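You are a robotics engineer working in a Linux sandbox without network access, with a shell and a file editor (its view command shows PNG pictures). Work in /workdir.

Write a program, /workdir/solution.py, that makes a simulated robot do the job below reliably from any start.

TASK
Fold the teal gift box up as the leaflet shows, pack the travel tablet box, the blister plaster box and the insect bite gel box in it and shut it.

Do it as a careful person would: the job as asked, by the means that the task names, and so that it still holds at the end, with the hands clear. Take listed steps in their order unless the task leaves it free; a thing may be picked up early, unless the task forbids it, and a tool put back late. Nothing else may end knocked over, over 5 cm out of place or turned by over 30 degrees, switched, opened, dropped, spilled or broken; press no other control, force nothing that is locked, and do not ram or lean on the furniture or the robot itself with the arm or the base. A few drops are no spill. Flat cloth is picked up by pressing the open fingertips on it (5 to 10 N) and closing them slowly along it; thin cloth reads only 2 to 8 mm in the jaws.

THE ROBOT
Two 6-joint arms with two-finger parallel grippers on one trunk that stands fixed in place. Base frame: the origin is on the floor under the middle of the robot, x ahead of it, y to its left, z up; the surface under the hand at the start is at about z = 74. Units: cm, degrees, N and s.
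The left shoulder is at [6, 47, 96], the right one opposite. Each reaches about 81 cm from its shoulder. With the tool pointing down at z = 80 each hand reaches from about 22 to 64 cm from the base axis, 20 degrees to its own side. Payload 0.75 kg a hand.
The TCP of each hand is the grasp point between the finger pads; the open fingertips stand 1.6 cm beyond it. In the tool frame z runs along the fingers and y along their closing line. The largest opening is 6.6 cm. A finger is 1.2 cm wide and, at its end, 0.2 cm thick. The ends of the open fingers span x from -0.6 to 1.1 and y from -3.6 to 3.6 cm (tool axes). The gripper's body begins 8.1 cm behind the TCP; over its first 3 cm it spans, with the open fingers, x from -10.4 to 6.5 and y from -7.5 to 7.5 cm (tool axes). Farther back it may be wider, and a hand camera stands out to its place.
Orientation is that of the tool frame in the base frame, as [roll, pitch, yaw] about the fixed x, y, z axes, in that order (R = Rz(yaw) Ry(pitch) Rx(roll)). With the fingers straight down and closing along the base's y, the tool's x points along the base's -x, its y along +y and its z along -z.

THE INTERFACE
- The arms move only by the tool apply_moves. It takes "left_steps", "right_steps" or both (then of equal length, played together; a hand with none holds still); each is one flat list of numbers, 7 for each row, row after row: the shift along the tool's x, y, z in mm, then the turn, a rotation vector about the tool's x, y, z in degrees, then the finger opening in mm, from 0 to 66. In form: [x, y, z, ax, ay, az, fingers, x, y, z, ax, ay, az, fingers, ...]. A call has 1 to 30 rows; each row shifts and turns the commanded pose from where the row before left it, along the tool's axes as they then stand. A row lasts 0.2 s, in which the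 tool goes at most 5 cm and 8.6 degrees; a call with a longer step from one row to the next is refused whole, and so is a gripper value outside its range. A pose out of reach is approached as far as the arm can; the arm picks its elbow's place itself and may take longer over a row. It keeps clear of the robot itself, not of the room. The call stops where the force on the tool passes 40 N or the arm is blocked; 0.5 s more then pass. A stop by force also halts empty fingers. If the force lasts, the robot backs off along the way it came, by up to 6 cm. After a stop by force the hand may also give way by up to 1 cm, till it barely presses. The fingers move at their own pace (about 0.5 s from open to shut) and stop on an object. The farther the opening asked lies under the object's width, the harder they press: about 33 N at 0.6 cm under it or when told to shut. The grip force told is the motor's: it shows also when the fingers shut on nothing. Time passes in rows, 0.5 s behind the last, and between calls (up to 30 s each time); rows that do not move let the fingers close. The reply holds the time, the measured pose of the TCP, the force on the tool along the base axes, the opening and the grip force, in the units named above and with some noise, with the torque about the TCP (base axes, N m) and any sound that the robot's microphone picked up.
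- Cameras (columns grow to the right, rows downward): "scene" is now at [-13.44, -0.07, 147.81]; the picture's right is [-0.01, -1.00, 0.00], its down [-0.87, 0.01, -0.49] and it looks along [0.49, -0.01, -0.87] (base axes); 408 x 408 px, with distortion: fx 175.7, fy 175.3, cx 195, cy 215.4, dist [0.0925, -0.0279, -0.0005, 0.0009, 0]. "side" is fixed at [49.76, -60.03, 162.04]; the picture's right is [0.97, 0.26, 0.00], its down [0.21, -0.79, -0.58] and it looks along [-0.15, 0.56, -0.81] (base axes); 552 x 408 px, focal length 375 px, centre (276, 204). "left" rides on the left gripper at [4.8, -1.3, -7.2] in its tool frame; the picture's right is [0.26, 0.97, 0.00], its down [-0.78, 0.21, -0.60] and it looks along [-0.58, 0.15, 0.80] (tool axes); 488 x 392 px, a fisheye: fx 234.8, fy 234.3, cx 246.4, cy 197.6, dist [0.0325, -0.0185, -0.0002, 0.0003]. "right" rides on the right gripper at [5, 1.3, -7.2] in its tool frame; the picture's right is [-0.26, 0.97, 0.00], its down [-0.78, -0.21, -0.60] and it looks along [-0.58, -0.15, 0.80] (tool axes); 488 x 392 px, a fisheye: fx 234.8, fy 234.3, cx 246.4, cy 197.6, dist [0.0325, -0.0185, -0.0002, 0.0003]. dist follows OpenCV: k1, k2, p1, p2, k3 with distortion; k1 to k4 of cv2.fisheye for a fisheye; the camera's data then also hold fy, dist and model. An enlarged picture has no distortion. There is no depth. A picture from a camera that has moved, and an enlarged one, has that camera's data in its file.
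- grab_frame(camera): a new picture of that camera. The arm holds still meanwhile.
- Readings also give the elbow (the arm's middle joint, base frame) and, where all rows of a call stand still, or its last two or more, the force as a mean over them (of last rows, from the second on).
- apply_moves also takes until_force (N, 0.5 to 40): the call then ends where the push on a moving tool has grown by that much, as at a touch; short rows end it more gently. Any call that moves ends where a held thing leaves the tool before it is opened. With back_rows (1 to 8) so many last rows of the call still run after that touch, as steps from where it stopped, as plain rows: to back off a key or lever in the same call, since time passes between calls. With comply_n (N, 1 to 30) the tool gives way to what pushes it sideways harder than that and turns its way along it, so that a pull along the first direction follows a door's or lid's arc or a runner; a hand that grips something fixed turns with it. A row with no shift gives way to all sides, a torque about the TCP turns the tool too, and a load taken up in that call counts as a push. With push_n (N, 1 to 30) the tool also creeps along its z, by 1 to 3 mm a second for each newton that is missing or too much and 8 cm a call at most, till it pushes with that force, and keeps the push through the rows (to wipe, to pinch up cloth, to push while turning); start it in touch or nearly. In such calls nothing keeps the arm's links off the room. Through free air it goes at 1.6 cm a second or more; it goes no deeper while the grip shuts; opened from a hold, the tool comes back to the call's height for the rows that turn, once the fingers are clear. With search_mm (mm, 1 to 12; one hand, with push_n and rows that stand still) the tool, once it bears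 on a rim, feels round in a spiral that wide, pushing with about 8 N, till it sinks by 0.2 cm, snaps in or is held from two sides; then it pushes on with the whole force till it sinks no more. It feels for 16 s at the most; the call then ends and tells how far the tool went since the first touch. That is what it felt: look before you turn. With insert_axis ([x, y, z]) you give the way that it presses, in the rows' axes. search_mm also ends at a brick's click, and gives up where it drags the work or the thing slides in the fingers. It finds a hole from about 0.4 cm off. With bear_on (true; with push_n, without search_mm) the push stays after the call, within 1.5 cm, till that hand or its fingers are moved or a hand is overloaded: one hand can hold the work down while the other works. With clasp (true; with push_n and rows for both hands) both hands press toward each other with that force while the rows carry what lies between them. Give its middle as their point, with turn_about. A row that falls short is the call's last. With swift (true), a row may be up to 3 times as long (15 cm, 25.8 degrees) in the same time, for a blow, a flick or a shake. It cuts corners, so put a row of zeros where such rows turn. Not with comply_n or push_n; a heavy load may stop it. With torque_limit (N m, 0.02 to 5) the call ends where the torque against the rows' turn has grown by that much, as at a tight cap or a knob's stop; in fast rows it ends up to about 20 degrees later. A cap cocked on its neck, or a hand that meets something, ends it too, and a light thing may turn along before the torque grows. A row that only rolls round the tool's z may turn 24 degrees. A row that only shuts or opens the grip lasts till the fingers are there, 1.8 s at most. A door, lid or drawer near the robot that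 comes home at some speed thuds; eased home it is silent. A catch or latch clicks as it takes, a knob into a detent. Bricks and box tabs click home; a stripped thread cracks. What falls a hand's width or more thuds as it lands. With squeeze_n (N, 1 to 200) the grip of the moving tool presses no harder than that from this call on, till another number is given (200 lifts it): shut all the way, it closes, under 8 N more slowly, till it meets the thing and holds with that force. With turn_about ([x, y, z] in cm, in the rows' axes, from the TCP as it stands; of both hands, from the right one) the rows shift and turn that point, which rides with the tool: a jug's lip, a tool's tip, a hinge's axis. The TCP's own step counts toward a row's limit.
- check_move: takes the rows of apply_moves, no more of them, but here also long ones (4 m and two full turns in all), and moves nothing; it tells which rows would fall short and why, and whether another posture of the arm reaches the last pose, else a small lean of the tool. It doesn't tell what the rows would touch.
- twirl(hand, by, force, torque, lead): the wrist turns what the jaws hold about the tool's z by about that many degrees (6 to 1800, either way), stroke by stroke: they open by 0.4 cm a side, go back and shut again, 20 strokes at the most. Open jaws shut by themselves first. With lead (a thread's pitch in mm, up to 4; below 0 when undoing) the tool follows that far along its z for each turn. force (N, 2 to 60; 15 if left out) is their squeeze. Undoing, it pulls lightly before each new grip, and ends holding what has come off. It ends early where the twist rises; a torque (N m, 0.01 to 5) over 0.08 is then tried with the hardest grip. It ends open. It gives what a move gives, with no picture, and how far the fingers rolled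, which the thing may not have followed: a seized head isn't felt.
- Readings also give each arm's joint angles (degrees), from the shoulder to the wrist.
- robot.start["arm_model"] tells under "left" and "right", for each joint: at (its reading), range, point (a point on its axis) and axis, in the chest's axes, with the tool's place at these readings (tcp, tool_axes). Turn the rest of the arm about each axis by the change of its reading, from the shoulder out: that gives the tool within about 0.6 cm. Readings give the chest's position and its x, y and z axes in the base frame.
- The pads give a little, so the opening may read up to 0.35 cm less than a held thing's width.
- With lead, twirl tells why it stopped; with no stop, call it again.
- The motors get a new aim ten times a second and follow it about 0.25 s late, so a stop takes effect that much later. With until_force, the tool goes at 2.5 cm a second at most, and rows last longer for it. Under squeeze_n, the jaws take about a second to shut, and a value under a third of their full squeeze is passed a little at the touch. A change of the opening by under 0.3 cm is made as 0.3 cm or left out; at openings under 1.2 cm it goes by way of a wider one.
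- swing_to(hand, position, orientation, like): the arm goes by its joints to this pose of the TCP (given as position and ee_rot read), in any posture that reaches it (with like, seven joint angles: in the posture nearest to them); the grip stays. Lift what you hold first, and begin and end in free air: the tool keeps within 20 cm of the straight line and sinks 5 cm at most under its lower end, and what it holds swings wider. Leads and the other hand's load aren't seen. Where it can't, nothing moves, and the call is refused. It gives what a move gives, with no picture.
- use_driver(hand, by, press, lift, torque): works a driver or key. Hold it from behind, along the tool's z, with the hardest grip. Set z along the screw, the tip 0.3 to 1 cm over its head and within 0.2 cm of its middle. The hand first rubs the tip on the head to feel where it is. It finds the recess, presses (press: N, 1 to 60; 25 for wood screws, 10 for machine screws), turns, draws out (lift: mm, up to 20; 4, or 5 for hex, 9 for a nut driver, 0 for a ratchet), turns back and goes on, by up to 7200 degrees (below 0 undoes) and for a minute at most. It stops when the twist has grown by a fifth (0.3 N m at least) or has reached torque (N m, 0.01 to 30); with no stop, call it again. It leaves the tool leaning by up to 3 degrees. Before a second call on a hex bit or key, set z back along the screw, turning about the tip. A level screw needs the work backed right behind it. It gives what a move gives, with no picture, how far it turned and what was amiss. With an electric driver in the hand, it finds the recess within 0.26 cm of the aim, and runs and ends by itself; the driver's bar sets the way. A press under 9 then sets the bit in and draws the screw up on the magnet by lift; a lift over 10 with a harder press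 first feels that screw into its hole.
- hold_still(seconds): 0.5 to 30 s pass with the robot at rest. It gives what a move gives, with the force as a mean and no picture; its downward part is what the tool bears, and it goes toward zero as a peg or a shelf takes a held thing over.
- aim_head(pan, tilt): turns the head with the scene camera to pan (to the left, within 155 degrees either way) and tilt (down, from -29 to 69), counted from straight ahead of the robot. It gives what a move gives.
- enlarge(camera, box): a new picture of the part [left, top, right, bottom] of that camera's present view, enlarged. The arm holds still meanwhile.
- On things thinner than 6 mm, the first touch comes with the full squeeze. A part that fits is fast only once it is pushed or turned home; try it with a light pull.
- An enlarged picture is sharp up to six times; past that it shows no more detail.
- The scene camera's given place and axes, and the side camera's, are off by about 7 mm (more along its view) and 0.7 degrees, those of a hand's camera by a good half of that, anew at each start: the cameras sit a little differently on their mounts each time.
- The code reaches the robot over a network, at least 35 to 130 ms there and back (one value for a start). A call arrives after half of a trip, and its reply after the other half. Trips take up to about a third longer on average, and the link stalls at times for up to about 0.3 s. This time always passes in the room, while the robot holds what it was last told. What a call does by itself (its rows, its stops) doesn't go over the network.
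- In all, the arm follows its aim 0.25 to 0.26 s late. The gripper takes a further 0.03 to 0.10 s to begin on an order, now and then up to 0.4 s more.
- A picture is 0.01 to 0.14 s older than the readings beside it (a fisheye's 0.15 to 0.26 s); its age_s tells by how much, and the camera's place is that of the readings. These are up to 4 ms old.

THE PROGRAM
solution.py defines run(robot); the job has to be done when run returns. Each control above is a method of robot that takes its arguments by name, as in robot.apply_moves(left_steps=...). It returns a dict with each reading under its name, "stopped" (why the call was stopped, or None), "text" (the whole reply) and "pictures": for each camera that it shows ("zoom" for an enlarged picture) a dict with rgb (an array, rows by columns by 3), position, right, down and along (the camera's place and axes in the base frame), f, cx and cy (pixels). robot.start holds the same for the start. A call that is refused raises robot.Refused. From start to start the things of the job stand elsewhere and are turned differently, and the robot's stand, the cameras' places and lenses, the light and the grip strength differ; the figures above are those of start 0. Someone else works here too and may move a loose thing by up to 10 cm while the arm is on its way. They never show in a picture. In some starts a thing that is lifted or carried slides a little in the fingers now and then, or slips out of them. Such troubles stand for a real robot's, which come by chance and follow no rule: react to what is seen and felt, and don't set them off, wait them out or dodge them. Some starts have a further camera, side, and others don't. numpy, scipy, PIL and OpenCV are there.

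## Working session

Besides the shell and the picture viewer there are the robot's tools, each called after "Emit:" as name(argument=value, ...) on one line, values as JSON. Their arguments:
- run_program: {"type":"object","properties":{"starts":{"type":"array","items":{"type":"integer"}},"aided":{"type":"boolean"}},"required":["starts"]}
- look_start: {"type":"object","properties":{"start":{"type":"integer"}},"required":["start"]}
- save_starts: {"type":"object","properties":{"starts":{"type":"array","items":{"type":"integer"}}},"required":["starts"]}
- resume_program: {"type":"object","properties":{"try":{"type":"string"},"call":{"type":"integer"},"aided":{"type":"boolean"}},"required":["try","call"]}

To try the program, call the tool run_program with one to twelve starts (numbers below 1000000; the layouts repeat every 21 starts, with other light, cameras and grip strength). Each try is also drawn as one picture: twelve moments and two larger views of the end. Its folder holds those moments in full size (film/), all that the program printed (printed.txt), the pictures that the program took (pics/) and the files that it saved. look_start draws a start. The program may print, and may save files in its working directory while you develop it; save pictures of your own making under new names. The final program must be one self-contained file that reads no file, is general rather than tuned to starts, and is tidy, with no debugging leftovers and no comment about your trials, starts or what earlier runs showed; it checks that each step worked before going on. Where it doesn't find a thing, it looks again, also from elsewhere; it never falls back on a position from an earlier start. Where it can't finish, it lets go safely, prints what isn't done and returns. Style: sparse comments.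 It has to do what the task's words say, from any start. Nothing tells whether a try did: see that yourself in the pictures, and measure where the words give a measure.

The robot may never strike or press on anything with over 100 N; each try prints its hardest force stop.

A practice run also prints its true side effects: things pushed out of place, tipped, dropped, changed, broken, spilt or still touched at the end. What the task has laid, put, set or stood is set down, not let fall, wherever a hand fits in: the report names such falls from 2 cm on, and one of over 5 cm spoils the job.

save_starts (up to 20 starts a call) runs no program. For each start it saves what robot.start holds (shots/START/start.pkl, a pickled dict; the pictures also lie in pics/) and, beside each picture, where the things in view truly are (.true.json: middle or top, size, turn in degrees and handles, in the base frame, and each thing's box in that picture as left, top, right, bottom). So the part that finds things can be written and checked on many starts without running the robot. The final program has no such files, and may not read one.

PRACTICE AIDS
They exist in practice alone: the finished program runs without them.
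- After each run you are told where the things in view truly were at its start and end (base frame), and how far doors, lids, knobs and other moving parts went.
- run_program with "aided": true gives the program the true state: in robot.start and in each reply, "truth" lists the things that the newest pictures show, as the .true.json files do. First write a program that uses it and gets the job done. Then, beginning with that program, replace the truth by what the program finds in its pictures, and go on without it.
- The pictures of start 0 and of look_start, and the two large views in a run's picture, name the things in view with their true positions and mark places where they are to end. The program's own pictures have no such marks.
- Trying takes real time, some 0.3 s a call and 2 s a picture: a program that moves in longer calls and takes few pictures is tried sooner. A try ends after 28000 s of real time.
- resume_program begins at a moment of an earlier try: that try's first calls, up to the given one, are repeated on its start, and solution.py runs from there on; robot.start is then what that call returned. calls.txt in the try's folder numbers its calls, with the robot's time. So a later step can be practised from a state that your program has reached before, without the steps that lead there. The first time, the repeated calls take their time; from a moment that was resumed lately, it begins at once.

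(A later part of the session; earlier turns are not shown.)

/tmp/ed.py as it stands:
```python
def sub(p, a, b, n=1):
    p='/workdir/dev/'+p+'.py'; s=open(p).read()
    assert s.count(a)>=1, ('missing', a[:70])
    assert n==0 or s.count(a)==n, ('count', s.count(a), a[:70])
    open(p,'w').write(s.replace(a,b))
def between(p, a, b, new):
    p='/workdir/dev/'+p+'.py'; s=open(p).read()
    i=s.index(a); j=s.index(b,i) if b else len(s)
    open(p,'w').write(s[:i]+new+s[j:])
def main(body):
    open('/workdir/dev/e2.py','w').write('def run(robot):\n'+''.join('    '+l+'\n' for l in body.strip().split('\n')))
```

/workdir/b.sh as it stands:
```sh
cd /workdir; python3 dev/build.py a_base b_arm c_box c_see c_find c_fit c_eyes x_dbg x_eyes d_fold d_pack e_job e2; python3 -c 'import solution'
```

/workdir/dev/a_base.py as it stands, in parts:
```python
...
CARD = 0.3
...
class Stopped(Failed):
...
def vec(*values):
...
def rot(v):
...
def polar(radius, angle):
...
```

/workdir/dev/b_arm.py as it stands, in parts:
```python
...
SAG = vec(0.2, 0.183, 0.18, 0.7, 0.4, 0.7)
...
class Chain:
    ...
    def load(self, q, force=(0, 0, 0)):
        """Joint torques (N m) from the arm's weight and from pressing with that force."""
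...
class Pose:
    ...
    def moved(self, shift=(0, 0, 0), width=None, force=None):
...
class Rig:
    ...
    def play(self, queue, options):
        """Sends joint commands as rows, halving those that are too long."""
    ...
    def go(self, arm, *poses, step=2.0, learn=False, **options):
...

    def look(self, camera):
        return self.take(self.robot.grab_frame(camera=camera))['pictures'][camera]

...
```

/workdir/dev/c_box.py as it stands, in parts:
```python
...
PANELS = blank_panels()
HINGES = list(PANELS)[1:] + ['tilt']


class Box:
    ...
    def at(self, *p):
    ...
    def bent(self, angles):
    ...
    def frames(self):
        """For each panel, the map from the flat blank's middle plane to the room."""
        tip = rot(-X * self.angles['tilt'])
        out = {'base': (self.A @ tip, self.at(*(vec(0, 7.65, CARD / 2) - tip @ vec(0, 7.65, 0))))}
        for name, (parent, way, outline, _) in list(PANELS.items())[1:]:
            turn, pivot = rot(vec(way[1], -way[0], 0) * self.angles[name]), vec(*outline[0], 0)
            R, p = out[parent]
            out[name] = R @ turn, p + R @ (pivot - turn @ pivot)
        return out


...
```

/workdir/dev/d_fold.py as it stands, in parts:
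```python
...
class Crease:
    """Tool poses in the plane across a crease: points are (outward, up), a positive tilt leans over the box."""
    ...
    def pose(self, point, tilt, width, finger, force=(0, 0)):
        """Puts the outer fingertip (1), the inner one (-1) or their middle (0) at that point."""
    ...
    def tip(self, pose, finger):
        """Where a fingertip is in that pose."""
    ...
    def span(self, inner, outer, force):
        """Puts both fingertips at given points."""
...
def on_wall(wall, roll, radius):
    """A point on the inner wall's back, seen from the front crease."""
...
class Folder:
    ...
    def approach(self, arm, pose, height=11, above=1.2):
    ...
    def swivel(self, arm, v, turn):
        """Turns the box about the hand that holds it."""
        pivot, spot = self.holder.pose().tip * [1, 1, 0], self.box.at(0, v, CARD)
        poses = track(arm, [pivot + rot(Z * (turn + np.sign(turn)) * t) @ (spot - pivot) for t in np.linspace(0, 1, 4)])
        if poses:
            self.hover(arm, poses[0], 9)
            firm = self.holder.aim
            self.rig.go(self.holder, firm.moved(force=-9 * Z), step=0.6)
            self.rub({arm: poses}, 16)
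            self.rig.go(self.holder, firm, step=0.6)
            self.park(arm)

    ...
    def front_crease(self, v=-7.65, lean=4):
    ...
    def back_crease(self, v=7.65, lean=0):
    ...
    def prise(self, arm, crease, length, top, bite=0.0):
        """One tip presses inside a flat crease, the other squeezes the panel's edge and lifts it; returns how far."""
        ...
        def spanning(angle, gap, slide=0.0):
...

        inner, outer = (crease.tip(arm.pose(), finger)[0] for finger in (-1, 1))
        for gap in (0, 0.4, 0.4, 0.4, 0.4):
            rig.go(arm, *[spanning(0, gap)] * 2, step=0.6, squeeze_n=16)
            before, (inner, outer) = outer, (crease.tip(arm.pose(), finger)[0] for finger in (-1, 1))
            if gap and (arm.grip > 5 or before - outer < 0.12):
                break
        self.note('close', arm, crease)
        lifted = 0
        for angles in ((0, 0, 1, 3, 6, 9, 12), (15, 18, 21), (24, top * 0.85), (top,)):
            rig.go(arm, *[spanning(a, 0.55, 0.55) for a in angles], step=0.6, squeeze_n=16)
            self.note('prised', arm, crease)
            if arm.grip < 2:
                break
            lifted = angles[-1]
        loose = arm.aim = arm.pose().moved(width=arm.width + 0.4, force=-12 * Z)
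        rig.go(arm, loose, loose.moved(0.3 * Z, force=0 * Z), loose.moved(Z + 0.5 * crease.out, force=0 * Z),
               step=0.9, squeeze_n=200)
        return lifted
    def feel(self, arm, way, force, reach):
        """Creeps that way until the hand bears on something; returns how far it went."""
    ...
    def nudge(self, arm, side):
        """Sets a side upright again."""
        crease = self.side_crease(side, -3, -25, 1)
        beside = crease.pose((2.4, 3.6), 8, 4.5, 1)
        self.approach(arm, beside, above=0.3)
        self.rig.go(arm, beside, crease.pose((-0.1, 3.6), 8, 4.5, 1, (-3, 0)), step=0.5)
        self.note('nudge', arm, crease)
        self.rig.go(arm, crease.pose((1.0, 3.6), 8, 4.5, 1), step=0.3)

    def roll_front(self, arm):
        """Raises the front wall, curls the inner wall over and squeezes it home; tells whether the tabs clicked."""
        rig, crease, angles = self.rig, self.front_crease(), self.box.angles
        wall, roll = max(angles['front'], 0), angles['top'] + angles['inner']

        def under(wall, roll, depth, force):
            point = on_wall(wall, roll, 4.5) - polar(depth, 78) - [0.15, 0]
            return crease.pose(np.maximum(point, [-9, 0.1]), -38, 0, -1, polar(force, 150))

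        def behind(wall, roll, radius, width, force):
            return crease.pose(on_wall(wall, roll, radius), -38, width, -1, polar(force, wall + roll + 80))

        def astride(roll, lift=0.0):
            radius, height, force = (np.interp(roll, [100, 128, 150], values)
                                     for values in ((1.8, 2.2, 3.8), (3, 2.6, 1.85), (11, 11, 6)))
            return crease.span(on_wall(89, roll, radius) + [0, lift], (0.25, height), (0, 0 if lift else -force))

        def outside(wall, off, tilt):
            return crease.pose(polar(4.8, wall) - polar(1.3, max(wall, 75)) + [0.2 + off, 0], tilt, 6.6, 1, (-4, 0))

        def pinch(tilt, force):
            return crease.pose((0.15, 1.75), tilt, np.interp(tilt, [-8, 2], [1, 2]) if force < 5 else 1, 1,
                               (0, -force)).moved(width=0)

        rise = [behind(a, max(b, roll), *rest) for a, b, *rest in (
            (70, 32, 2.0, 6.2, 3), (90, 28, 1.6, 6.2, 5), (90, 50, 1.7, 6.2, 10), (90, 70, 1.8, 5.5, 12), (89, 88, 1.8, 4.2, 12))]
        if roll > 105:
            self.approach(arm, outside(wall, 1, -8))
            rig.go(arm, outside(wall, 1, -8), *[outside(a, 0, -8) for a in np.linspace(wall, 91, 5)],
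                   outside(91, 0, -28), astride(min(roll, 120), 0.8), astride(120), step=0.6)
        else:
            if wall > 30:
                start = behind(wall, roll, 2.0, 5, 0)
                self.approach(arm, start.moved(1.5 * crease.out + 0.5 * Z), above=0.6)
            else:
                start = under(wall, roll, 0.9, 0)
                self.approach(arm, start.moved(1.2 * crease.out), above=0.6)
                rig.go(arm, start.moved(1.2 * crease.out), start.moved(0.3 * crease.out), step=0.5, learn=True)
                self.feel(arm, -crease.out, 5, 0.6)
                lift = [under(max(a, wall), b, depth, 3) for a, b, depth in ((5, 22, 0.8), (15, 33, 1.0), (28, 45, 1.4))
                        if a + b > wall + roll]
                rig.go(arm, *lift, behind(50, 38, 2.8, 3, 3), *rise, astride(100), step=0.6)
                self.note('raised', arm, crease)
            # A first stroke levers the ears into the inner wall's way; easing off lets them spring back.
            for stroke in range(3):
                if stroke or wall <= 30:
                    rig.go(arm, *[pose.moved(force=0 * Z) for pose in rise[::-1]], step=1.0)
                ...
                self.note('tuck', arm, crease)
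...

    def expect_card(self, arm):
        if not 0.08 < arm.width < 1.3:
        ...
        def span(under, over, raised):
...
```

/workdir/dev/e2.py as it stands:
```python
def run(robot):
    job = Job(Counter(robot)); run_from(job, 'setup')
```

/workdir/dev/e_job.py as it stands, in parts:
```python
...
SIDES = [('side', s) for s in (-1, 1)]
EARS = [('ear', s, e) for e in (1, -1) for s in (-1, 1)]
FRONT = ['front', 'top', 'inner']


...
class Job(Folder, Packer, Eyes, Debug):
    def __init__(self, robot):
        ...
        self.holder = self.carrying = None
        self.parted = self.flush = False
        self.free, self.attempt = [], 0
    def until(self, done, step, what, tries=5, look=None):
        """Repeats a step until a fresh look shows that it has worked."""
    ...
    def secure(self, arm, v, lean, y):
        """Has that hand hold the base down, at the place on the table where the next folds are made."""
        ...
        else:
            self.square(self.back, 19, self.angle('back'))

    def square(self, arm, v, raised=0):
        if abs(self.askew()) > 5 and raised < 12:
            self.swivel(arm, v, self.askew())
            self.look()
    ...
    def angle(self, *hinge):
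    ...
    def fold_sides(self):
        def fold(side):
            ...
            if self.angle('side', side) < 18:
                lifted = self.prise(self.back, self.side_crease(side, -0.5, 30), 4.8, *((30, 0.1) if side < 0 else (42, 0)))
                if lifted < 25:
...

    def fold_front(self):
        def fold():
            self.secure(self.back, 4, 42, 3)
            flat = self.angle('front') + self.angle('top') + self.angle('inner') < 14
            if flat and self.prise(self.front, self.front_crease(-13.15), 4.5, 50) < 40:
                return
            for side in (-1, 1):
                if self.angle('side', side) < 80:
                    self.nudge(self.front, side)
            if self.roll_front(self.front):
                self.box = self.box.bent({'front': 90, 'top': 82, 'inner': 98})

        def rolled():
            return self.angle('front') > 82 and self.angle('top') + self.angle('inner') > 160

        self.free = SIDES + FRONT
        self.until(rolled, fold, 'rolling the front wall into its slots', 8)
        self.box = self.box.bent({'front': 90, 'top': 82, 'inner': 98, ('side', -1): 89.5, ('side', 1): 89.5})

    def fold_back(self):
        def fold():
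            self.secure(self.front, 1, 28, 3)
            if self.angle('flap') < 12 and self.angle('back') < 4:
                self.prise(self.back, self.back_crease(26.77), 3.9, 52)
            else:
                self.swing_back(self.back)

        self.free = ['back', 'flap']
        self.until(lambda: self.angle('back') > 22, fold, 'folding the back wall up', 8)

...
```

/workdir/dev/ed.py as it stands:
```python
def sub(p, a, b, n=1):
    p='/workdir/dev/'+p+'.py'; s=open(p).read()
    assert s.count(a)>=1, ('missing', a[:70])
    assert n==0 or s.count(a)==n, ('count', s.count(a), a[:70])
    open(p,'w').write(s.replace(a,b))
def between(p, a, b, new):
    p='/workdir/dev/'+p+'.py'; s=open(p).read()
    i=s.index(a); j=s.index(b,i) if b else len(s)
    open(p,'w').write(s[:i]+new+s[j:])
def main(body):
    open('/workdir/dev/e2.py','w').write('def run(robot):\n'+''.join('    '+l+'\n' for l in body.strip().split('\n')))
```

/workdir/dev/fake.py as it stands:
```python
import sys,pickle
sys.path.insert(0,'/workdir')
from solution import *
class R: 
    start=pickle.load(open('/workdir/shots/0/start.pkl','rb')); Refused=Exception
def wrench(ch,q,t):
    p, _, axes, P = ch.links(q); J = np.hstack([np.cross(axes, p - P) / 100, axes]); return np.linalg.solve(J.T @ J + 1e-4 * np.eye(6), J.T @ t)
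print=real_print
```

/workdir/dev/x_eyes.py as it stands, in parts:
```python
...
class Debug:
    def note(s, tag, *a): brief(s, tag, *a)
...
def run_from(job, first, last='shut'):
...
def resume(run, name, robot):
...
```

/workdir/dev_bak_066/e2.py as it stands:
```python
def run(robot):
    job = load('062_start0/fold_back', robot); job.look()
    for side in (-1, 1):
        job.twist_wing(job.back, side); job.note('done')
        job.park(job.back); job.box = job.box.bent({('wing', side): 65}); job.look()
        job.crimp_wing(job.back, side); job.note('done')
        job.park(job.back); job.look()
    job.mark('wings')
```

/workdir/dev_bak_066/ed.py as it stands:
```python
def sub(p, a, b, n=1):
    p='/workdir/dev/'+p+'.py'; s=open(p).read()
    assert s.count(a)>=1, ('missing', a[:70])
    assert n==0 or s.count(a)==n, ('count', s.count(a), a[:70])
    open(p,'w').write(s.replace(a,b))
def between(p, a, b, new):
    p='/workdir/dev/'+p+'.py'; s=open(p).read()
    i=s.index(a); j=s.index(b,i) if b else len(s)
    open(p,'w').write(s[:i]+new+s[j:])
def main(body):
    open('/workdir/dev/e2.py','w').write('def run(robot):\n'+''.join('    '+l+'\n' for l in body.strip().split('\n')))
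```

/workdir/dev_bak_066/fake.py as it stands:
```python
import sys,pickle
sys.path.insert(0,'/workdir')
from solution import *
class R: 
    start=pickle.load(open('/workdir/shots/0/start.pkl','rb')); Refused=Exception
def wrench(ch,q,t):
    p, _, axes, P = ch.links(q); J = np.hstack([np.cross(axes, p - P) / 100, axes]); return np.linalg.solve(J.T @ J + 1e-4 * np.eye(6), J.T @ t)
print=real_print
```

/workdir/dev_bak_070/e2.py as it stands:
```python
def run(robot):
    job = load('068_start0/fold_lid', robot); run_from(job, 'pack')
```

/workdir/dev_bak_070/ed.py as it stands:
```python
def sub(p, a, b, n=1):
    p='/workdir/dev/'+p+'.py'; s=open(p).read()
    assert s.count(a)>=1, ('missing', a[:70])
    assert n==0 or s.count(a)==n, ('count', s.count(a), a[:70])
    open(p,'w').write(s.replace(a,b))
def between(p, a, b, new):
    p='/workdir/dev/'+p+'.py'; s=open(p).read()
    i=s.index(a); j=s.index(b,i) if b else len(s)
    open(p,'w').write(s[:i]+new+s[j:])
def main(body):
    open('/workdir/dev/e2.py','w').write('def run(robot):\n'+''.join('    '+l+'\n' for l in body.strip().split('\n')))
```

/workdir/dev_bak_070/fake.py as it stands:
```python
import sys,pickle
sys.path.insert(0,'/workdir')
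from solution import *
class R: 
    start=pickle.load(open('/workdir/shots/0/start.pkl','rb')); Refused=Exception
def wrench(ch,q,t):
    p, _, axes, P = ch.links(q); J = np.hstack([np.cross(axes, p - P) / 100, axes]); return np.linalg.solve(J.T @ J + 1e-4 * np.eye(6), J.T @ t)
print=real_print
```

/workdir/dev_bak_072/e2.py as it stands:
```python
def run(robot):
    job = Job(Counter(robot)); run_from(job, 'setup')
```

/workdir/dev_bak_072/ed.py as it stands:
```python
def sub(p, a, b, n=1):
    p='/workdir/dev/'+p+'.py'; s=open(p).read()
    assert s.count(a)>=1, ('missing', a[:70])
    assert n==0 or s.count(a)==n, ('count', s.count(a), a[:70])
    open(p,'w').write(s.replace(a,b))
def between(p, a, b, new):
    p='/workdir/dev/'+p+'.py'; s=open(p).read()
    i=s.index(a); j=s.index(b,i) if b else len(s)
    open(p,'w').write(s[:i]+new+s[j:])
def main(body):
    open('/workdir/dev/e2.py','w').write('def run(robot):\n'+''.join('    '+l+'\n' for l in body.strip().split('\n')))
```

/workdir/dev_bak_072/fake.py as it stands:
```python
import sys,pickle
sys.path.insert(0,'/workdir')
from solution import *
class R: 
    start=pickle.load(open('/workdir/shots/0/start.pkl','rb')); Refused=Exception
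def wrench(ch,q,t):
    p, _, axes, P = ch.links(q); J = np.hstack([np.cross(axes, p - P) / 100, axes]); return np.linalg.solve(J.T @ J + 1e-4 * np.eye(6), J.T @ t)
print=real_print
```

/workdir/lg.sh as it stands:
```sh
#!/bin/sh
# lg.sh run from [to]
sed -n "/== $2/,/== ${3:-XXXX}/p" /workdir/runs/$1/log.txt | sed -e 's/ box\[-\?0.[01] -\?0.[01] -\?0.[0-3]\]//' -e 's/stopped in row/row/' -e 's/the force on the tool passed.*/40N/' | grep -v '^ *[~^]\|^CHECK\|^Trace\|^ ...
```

```bash
cd /workdir && ./lg.sh 072_start7 make_room fold_ears | sed 's/ F=.*//' | cut -c1-120; echo; grep -B7 -A5 STOP runs/072_start12/log.txt | cut -c1-130; echo; grep -B2 -A5 STOP runs/072_start5/log.txt | cut -c1-130; echo;  grep -A5 STOP runs/072_start1/log.txt | cut -c1-130
```

```text
== make_room
picked w=3.89 g=9.1 
put      
picked w=4.09 g=8.3 
put      
picked w=2.93 g=7.8 
put      
== centre_blank
look6  mv[-0.9 -0.1 -3.5] 
look8  mv[-0.0 0.2 -1.1] 
== fold_sides
look9 e--=-8/0 
close     (-1.08,0.34)(4.92,0.15) w=5.86 g=6
prised   LS=11 box[0.4 0.2 -1.5] (0.14,0.35)(4.83,1.10) w=4.61 g=6
prised   LS=0 box[0.4 0.3 -1.7] (0.17,0.33)(4.37,1.67) w=4.26 g=0
look10 s-=1 e--=-8/0 mv[0.5 0.3 -1.7] 
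close     (-1.05,0.37)(4.97,0.17) w=5.89 g=5
prised   LS=12 box[0.4 0.2 -2.0] (0.15,0.36)(4.84,1.09) w=4.61 g=4
prised   LS=1 box[0.4 0.2 -2.0] (-0.15,0.39)(4.13,1.74) w=4.35 g=0
look11 s-=1 e--=-7/0 mv[0.5 0.2 -2.1] 
close    LS=2 (-1.09,0.35)(4.97,0.18) w=5.92 g=6
prised   LS=12 box[0.3 0.2 -1.9] (0.05,0.38)(4.80,1.13) w=4.67 g=7
prised   LS=21 box[0.4 0.2 -2.0] (0.02,0.37)(4.58,1.79) w=4.64 g=6
prised   LS=24 box[0.5 0.2 -2.3] (0.08,0.39)(4.45,2.15) w=4.58 g=4
prised   LS=6 box[0.5 0.2 -2.4] (-0.18,0.43)(3.82,2.40) w=4.32 g=0
look12 e--=-5/0 mv[0.6 0.2 -2.5] 
feel 0.03 
pushed   LS=136 lbe=-2 lfe=-2 box[0.0 0.1 -1.4] (-8.60,3.47)(-2.51,3.03) w=5.97 g=2
bear 151 LS=157 lbe=-64 lfe=-64 box[0.0 0.1 -1.4] (-9.40,2.12)(-3.35,1.85) w=5.92 g=0
look13 s-=89 e--=-32 e-+=-31 mv[0.1 0.1 -1.2] 
look14 e++=5/0 mv[-0.9 -0.3 4.0] 
close    LS=88 lbe=-31 lfe=-31 (-1.44,0.39)(4.75,0.13) w=6.06 g=9
prised   RS=12 box[-0.4 -0.1 0.2] (-0.36,0.35)(4.63,1.03) w=4.9 g=11
prised   RS=21 box[-0.4 -0.1 0.1] (-0.33,0.38)(4.42,1.79) w=4.81 g=8
prised   RS=36 box[-0.4 -0.1 0.3] (-0.39,0.40)(3.79,2.89) w=4.73 g=6
prised   RS=40 box[-0.6 -0.2 -0.1] (-0.34,0.39)(3.47,3.28) w=4.64 g=3
look15 e++=5/0 mv[-0.6 -0.3 0.1] 
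feel 1.05 RS=16 box[-0.6 -0.1 1.7]
pushed   RS=97 box[-2.2 -0.3 7.6] (-6.34,3.43)(-0.21,2.91) w=6.06 g=2
bear 159 RS=76 box[-2.7 -0.4 9.7] (-5.24,1.58)(0.85,1.34) w=6.03 g=0
look16 s+=48 e++=-1 mv[-2.8 0.0 10.3] 
look17  mv[-0.2 0.3 1.5] 
look18  mv[0.6 0.3 -4.1] 
feel 1.39 RS=62
pushed   RS=125 box[-0.8 -0.2 4.1] (-8.05,3.76)(-2.03,3.21) w=5.92 g=1
bear 156 RS=142 rbe=-17 rfe=-17 box[-0.8 -0.2 4.2] (-7.95,1.97)(-1.91,1.67) w=5.92 g=2
look19 s+=82 e+-=-4 e++=-3 mv[-0.8 -0.2 4.6] 
look20  mv[0.5 0.4 -3.7] 
feel 1.13 RS=92 rbe=-4 rfe=-4
pushed   RS=137 rbe=-6 rfe=-6 (-9.17,3.49)(-2.90,3.00) w=6.15 g=1
bear 151 RS=156 rbe=-60 rfe=-60 (-9.59,2.10)(-3.37,1.76) w=6.09 g=0
look21 s+=90 e+-=-32 e++=-30 
== fold_ears

look22  
look23  
close    FW=90 IW=100 (-1.90,0.19)(3.99,-0.01) w=5.75 g=10 F=[ -8 -10  11]
prised   FL=12 (-1.03,0.22)(3.89,0.88) w=4.83 g=15 F=[-12 -16  15]
prised   FL=21 (-0.92,0.24)(3.72,1.49) w=4.66 g=13 F=[-13 -18  18]
prised   FL=43 (-0.82,0.32)(2.87,2.82) w=4.32 g=8 F=[-16 -22  19]
prised   FL=48 (-0.48,0.37)(2.63,3.07) w=3.98 g=9 F=[-16 -24  17]
STOP stopped in row 1 (right hand): the force on the tool passed its limit at 40 N (the readings are from after the stop); the com
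look24 FL=20 
pinched 0.41 FL=28 F=[-15  -9  17] e=[0.18 0.24 0.22]
lifted   BW=71 FL=16 rbe=88 F=[-10 -26  -7] e=[-0.45 -0.03 -0.07]
lowered  BW=27 FL=38 rbe=87 F=[10  7  2] e=[-0.07 -0.06  0.43]
look25 BW=34/26 LID=0/9 FL=26 

== pack
picked w=3.93 g=9.3 FL=50 LID=0 lw=95 rw=95 F=[-13   2   6] e=[-0.02 -0.04 -0.03]
STOP the travel tablet box is not in the jaws BW=30
look30 e+-=95/90 
cartons seen [ -1.  -30.1]
picked w=3.89 g=8.4  F=[-8  1  0] e=[ 0.04 -0.15 -0.07]
put       F=[-8 10  6] e=[-0.03 -0.   -0.01]
look31 e+-=95/90 

STOP the rolled wall is not in the jaws 
look22 FW=55/52 WT=32/56 IW=61/36 s-=91 s+=89 e++=90/86 
tuck     FW=77 IW=78 RS=92 WT=46 rfe=97 (-2.37,4.35)(0.73,2.75) w=3.35 g=14 F=[-10  12  14]
tucked   FW=88 IW=70 RS=89 WT=82 rfe=89 (-2.67,1.82)(0.22,1.86) w=2.75 g=1 F=[-14  16   4]
seat     FW=90 IW=81 (-1.89,1.77)(0.07,1.84) w=1.82 g=22 F=[-16  18   5]
seat     FW=89 IW=102 WT=71 (-1.24,1.86)(0.09,1.80) w=1.2 g=23 F=[ 11 -11  -1]
```

```bash
cd /workdir && cat > dev/t10.py <<'E'
from fake import *
class RR:
    Refused=Exception
    def __init__(s,st): s.start=st
def ld(p):
    last=pickle.load(open('/workdir/runs/'+p+'.pkl','rb'))[0][3]['rig'][3]['last']
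    return load(p,RR(last))
if __name__=='__main__':
  for r in ['071_start4','071_start0']+[f'072_start{s}' for s in (7,1,2,3,5,12,17)]:
    for ck in ('fold_sides','fold_ears','fold_back'):
        j=ld(r+'/'+ck); a=j.holder
        t=(a.command-a.q)/SAG+a.nominal.load(a.q)
        print(r,ck[5:],a.name[0],'c',j.box.c[:2].round(1),'F',a.force.round(),'e',(j.box.A.T@(a.pose().tip-a.aim.tip)).round(1),'q',a.q.round()[1:3],'eff',t.round(1))
E
cd dev && python3 t10.py
```

```text
071_start4 sides l c [45.3 -7.4] F [ 9. -6.  5.] e [-0.5 -0.4 -0.1] q [61. 59.] eff [ 1.6  7.4  6.5 -0.3  0.7 -0.4]
071_start4 ears r c [43.6  3.3] F [-2. -5. 14.] e [-0.   0.3 -0. ] q [51. 79.] eff [ 0.7 12.9  0.8 -2.1  0.9  0.8]
071_start4 back l c [43.5  3.5] F [ 1. -1. 15.] e [-0.  -0.1 -0.1] q [50. 76.] eff [ 0.1 12.7  2.5 -0.3  1.5 -0.1]
071_start0 sides l c [41.6 -6. ] F [11. -9. 16.] e [-0.1 -0.3  0. ] q [56. 71.] eff [ 2.2 17.8  9.2 -1.9  0.5  0.2]
071_start0 ears r c [42.   2.5] F [-8. -9. 16.] e [-0.1  0.3 -0.1] q [48. 87.] eff [ 0.9 13.8 -0.4 -1.5  0.6  0.3]
071_start0 back l c [42.1  2.6] F [ 2. -0. 13.] e [-0.  0. -0.] q [51. 74.] eff [-0.1 10.9  4.7 -0.2  0.8 -0.6]
072_start7 sides l c [43.8 -8.5] F [ 6. -5. 10.] e [ 0.1 -0.1 -0.1] q [57. 68.] eff [-0.4  8.5  8.3 -1.3  1.1 -0.1]
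072_start7 ears r c [44.  3.] F [-9. -9. 14.] e [-0.1  0.4 -0.2] q [53. 76.] eff [ 3.  11.9  5.7 -0.4 -1.4 -1. ]
072_start7 back l c [43.9  3.3] F [ 0. -1. 14.] e [ 0.1 -0.2 -0.2] q [50. 76.] eff [ 1.2 12.7  4.9 -1.5  1.1  0.7]
072_start1 sides l c [41.4 -7.2] F [ 3. -3. 14.] e [0.1 0.1 0. ] q [56. 70.] eff [-1.  11.9  5.6 -2.2  0.7  0.8]
072_start1 ears r c [42.   2.8] F [-5. -6. 15.] e [0.  0.1 0. ] q [47. 89.] eff [-0.7 16.   0.6 -1.4  0.6 -0.4]
072_start1 back l c [42.2  2.9] F [ 4. -4. 14.] e [-0.  -0.  -0.1] q [50. 75.] eff [ 0.4 11.   3.8 -1.6  2.1  0. ]
072_start2 sides l c [41.8 -7.3] F [ 6. -6. 13.] e [-0.   0.1  0. ] q [56. 69.] eff [-0.1 12.9  5.5 -1.9  1.1  0.2]
072_start2 ears r c [42.3  2.6] F [-3. -6. 16.] e [-0.1  0.5 -0.1] q [48. 89.] eff [ 0.5 14.3  1.3 -0.6 -0.3  0.2]
072_start2 back l c [42.4  2.8] F [-2.  4. 13.] e [-0.1 -0.1 -0. ] q [50. 74.] eff [ 0.4  9.9  2.5 -0.7  1.5  0.2]
072_start3 sides l c [43.4 -6.6] F [ 3. -1.  9.] e [ 0.1 -0.6 -0.2] q [55. 72.] eff [ 1.3  8.6  5.9 -0.3 -0.3 -0.4]
072_start3 ears r c [42.2  2.5] F [-2. -4. 15.] e [-0.1  0.2  0. ] q [47. 89.] eff [ 2.2 13.7  2.7 -1.9 -0.6  1. ]
072_start3 back l c [42.2  2.8] F [-5.  5. 19.] e [ 0.1 -0.2 -0.3] q [50. 75.] eff [ 0.5 13.9  3.9 -1.2  0.4 -0.1]
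072_start5 sides l c [41.3 -6.8] F [-0.  0. 14.] e [ 0.2  0.2 -0.2] q [55. 72.] eff [-1.2 12.8  6.5 -1.2 -0.2 -0.3]
072_start5 ears r c [42.3  2.7] F [-5. -8. 17.] e [ 0.   0.3 -0. ] q [48. 88.] eff [ 1.1 16.8  2.2 -0.4 -0.7 -0.8]
072_start5 back l c [42.4  2.9] F [-5.  7. 14.] e [-0.1 -0.2 -0.2] q [50. 75.] eff [ 1.4 10.9  4.7 -0.4  0.5 -0.6]
072_start12 sides l c [41.9 -7. ] F [ 3. -2. 15.] e [-0.2 -0.2 -0.2] q [55. 72.] eff [ 0.5 15.   2.9 -1.4  1.2  0.2]
072_start12 ears r c [42.2  2.7] F [-5. -6. 17.] e [-0.2  0.5 -0.1] q [47. 88.] eff [-0.  14.6  1.5  0.2  0.6 -1.5]
072_start12 back l c [42.4  2.8] F [-0.  1. 15.] e [-0.3 -0.3 -0.2] q [49. 76.] eff [ 0.4 10.4  7.2 -0.4 -0.  -0.5]
072_start17 sides r c [41.8  7.1] F [-5. -5. 16.] e [ 0.1 -0.  -0.2] q [56. 69.] eff [ 0.2 13.3  5.6 -0.8 -0.6 -0.5]
072_start17 ears l c [41.6 -3. ] F [-6.  4. 15.] e [ 0.2 -0.1 -0. ] q [48. 88.] eff [-2.8 12.8  5.1 -0.8 -0.7 -0.7]
072_start17 back r c [41.8 -2.9] F [ 1.  0. 12.] e [-0.1 -0.1 -0.2] q [49. 77.] eff [ 0.9 10.8  3.7 -0.7  0.9  0.1]
```

```bash
cd /workdir && cat > dev/p_tmp.py <<'E'
from ed import *
# holder really presses
sub('b_arm', '''    def look(self, camera):''', '''    def bear_down(self, arm, press):
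        """Deepens the command of a hand that rests on something until it feels that much."""
        for _ in range(4):
            if arm.force[2] > press - 2 or np.linalg.norm(arm.force) > 29:
                break
            extra = arm.nominal.load(arm.q) - arm.nominal.load(arm.q, -1.2 * min(press - arm.force[2], 10) * Z)
            self.play({arm: [(arm.command + SAG * extra, arm.aim.width)] * 2}, {})

    def look(self, camera):''')
sub('e_job', '''        else:
            self.square(self.back, 19, self.angle('back'))
''', '''        else:
            self.square(self.back, 19, self.angle('back'))
        self.rig.bear_down(arm, 20)
        self.note('held', arm)
''')
sub('d_fold', '''            firm = self.holder.aim
''', '''            firm = self.holder.aim.moved((self.holder.pose().tip - self.holder.aim.tip) * [1, 1, 0])
''')
sub('d_fold', '''        lifted = 0
''', '''        lifted, slide = 0, np.clip(-0.3 - 0.6 * inner, 0.35, 0.6)
''')
sub('d_fold', "spanning(a, 0.55, 0.55)", "spanning(a, 0.55, slide)")
sub('e_job', "self.prise(self.back, self.back_crease(26.77), 3.9, 52)", "self.prise(self.back, self.back_crease(26.77), 3.9, 50, -0.05)")
sub('e_job', "(30, 0.1)", "(30, 0.15)")
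sub('d_fold', '''        self.rig.go(arm, crease.pose((1.0, 3.6), 8, 4.5, 1), step=0.3)
''', '''        self.rig.go(arm, crease.pose((1.0, 3.6), 8, 4.5, 1), step=0.3)
        self.box = self.box.bent({('side', side): 86})
''')
between('d_fold', "    def roll_front(self, arm):", "    def expect_card", '''    def roll_front(self, arm):
        """Raises the front wall and curls the inner wall over the ears."""
        rig, crease, angles = self.rig, self.front_crease(), self.box.angles
        wall, roll = max(angles['front'], 0), angles['top'] + angles['inner']

        def under(wall, roll, depth, force):
            point = on_wall(wall, roll, 4.5) - polar(depth, 78) - [0.15, 0]
            return crease.pose(np.maximum(point, [-9, 0.1]), -38, 0, -1, polar(force, 150))

        def behind(wall, roll, radius, width, force):
            return crease.pose(on_wall(wall, roll, radius), -38, width, -1, polar(force, wall + roll + 80))

        def astride(roll, lift=0.0):
            radius, height, force = (np.interp(roll, [70, 100, 128, 150, 156], values) for values in (
                (1.8, 1.8, 2.2, 3.8, 3.85), (4.2, 3, 2.6, 1.85, 1.55), (9, 11, 11, 6, 5)))
            return crease.span(on_wall(89, roll, radius) + [0, lift], (0.25, height), (0, 0 if lift else -force))

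        def outside(wall, off, tilt):
            return crease.pose(polar(4.8, wall) - polar(1.1, max(wall, 75)) + [0.2 + off, 0], tilt, 6.6, 1, (-4, 0))

        rise = [behind(a, max(b, roll), *rest) for a, b, *rest in (
            (70, 32, 2.0, 6.2, 3), (90, 28, 1.6, 6.2, 5), (90, 50, 1.7, 6.2, 10), (90, 70, 1.8, 5.5, 12),
            (89, 88, 1.8, 4.2, 12))]
        if roll > 72:
            self.approach(arm, outside(wall, 1.3, -8))
            rig.go(arm, outside(wall, 1.3, -8), *[outside(a, 0, -8) for a in np.linspace(wall, 89, 5)],
                   outside(89, 0, np.interp(roll, [70, 120], [-46, -25])), step=0.6)
            self.note('outside', arm, crease)
            rise = [astride(min(roll, 100), 0.8), astride(min(roll, 100))]
        elif wall > 30:
            self.approach(arm, behind(wall, roll, 2.0, 5, 0).moved(1.5 * crease.out + 0.5 * Z), above=0.6)
        else:
            start = under(wall, roll, 0.9, 0)
            self.approach(arm, start.moved(1.2 * crease.out), above=0.6)
            rig.go(arm, start.moved(1.2 * crease.out), start.moved(0.3 * crease.out), step=0.5, learn=True)
            self.feel(arm, -crease.out, 5, 0.6)
            lift = [under(max(a, wall), b, depth, 3) for a, b, depth in ((5, 22, 0.8), (15, 33, 1.0), (28, 45, 1.4))
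                    if a + b > wall + roll]
            rig.go(arm, *lift, behind(50, 38, 2.8, 3, 3), *rise, astride(100), step=0.6)
            self.note('raised', arm, crease)
            # This first stroke levers the ears into the inner wall's way; easing off lets them spring back.
            rig.go(arm, *[pose.moved(force=0 * Z) for pose in rise[::-1]], step=1.0)
        self.box = self.box.bent({'front': 52, 'top': 40, 'inner': 30})
        rig.go(arm, *rise, astride(105), astride(119), step=0.5)
        self.note('tuck', arm, crease)
        if crease.tip(arm.pose(), -1)[1] > 4.45 or crease.tip(arm.pose(), 1)[0] > 1.1:
            raise Stopped('the inner wall sticks on the ears')
        rig.go(arm, *[astride(a) for a in (128, 139, 150, 156)], step=0.4)
        self.note('tucked', arm, crease)

    def straddle_front(self, arm):
        pose = self.front_crease().pose((1, 1.5), 0, 4.4, 1)
        self.approach(arm, pose, above=4.5)
        self.rig.go(arm, pose, step=0.8)

    def seat_front(self, arm):
        """Squeezes the rolled wall and rocks the hand, to lift the tabs over the base and then into their slots."""
        rig, crease = self.rig, self.front_crease()
        height = 1.5 - np.clip(arm.pose().tip[2] - arm.aim.tip[2], -0.2, 0.4)

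        def rock(tilt, force):
            pose = crease.pose((0.15, height), tilt, np.clip(arm.width - 0.4, 1, 2), 1, (0, -force))
            rig.go(arm, pose.moved(width=0), step=0.4)
            self.note('seat %d' % tilt, arm, crease)
            return arm.width

        if not any(0.6 < rock(tilt, 2) < 1.3 for tilt in (2, -4, -9, -14, -19)):
            raise Stopped('the inner wall does not come upright')
        for tilt, force in ((-8, 2), (0, 10), (7, 20), (13, 22)):
            rock(tilt, force)
            if tilt > 2 and 'click' in rig.heard:
                break
        rig.go(arm, *[arm.pose().moved(width=3.5)] * 2)
        self.box = self.box.bent(ROLLED)

    def press_ridge(self, arm):
        """Presses the rolled wall home, with a fingertip near each tab."""
        pose = Crease(self.box, (0, -7.15), (1, 0), (0, 1), 0, -1).pose((0, 5.15), 0, 6, 0)
        self.approach(arm, pose)
        self.rig.go(arm, pose, pose.moved(force=-22 * Z), step=0.4)
        self.rig.bear_down(arm, 24)
        self.note('ridge', arm)

''')
sub('c_box', "HINGES = list(PANELS)[1:] + ['tilt']\n", "HINGES = list(PANELS)[1:]\nROLLED = {'front': 90, 'top': 88, 'inner': 92}\n")
sub('c_box', '''        tip = rot(-X * self.angles['tilt'])
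        out = {'base': (self.A @ tip, self.at(*(vec(0, 7.65, CARD / 2) - tip @ vec(0, 7.65, 0))))}
''', '''        out = {'base': (self.A, self.at(0, 0, CARD / 2))}
''')
sub('e_job', "FRONT = ['front', 'top', 'inner']\n", "")
between('e_job', "    def fold_front(self):", "    def fold_back", '''    def fold_front(self):
        def fold():
            arm = self.front
            self.secure(self.back, 4, 42, 3)
            if stands() and not self.pressed:
                self.press_ridge(arm)
                self.pressed = True
                return
            self.pressed = False
            if sum(map(self.angle, ROLLED)) < 14 and self.prise(arm, self.front_crease(-13.15), 4.5, 50) < 40:
                return
            if stands():
                self.straddle_front(arm)
            else:
                for side in (-1, 1):
                    if self.angle('side', side) < 83:
                        self.nudge(arm, side)
                self.roll_front(arm)
            self.seat_front(arm)

        def stands():
            return self.angle('front') > 80

        self.free = SIDES + list(ROLLED)
        self.until(lambda: stands() and self.pressed and ('click' in self.rig.heard or self.attempt > 6), fold,
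                   'rolling the front wall into its slots', 10)
        self.box = self.box.bent(ROLLED | dict.fromkeys(SIDES + EARS, 89.5))

''')
sub('e_job', "self.parted = self.flush = False", "self.pressed = self.parted = self.flush = False")
main("""
job = resume('072', 'fold_ears', robot); job.pressed = False
run_from(job, 'fold_front', 'fold_front')
""")
E
cd dev && python3 p_tmp.py && cd .. && sh b.sh; for s in 6 8 1 12; do grep 'CHECKPOINT fold_ears' runs/072_start$s/log.txt; done
```

```text
CHECKPOINT fold_ears call 286
CHECKPOINT fold_ears call 223
CHECKPOINT fold_ears call 254
CHECKPOINT fold_ears call 249
```

```bash
cd /workdir && ls && wc -l dev/*.py && cat b.sh && cat dev/e2.py
```

```text
b.sh
dev
dev_bak_047
dev_bak_057
dev_bak_066
dev_bak_070
dev_bak_072
lg.sh
pics
runs
shots
solution.py
start0
v
    63 dev/a_base.py
    38 dev/an1.py
    29 dev/an2.py
    37 dev/an3.py
    18 dev/an4.py
    12 dev/an5.py
    16 dev/an6.py
   278 dev/b_arm.py
     3 dev/build.py
    75 dev/c_box.py
   154 dev/c_eyes.py
    39 dev/c_find.py
   187 dev/c_fit.py
   143 dev/c_see.py
   518 dev/d_fold.py
    25 dev/d_job0.py
    88 dev/d_pack.py
    54 dev/e1.py
     3 dev/e2.py
   258 dev/e_job.py
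    11 dev/ed.py
    38 dev/exp1.py
     8 dev/fake.py
    56 dev/fit0.py
    16 dev/h1.py
    12 dev/h2.py
    34 dev/h3.py
     6 dev/h4.py
    10 dev/h5.py
    10 dev/h6.py
    29 dev/h7.py
    67 dev/harness.py
    30 dev/kin.py
     2 dev/lib.py
     7 dev/mont.py
     6 dev/off.py
   155 dev/p_tmp.py
     9 dev/t1.py
    13 dev/t10.py
    12 dev/t2.py
     8 dev/t3.py
    29 dev/t4.py
    15 dev/t5.py
    15 dev/t6.py
    18 dev/t7.py
    12 dev/t8.py
    17 dev/t9.py
    96 dev/x_dbg.py
    53 dev/x_eyes.py
  2832 total
cd /workdir; python3 dev/build.py a_base b_arm c_box c_see c_find c_fit c_eyes x_dbg x_eyes d_fold d_pack e_job e2; python3 -c 'import solution'
def run(robot):
    job = resume('072', 'fold_ears', robot); job.pressed = False
    run_from(job, 'fold_front', 'fold_front')
```

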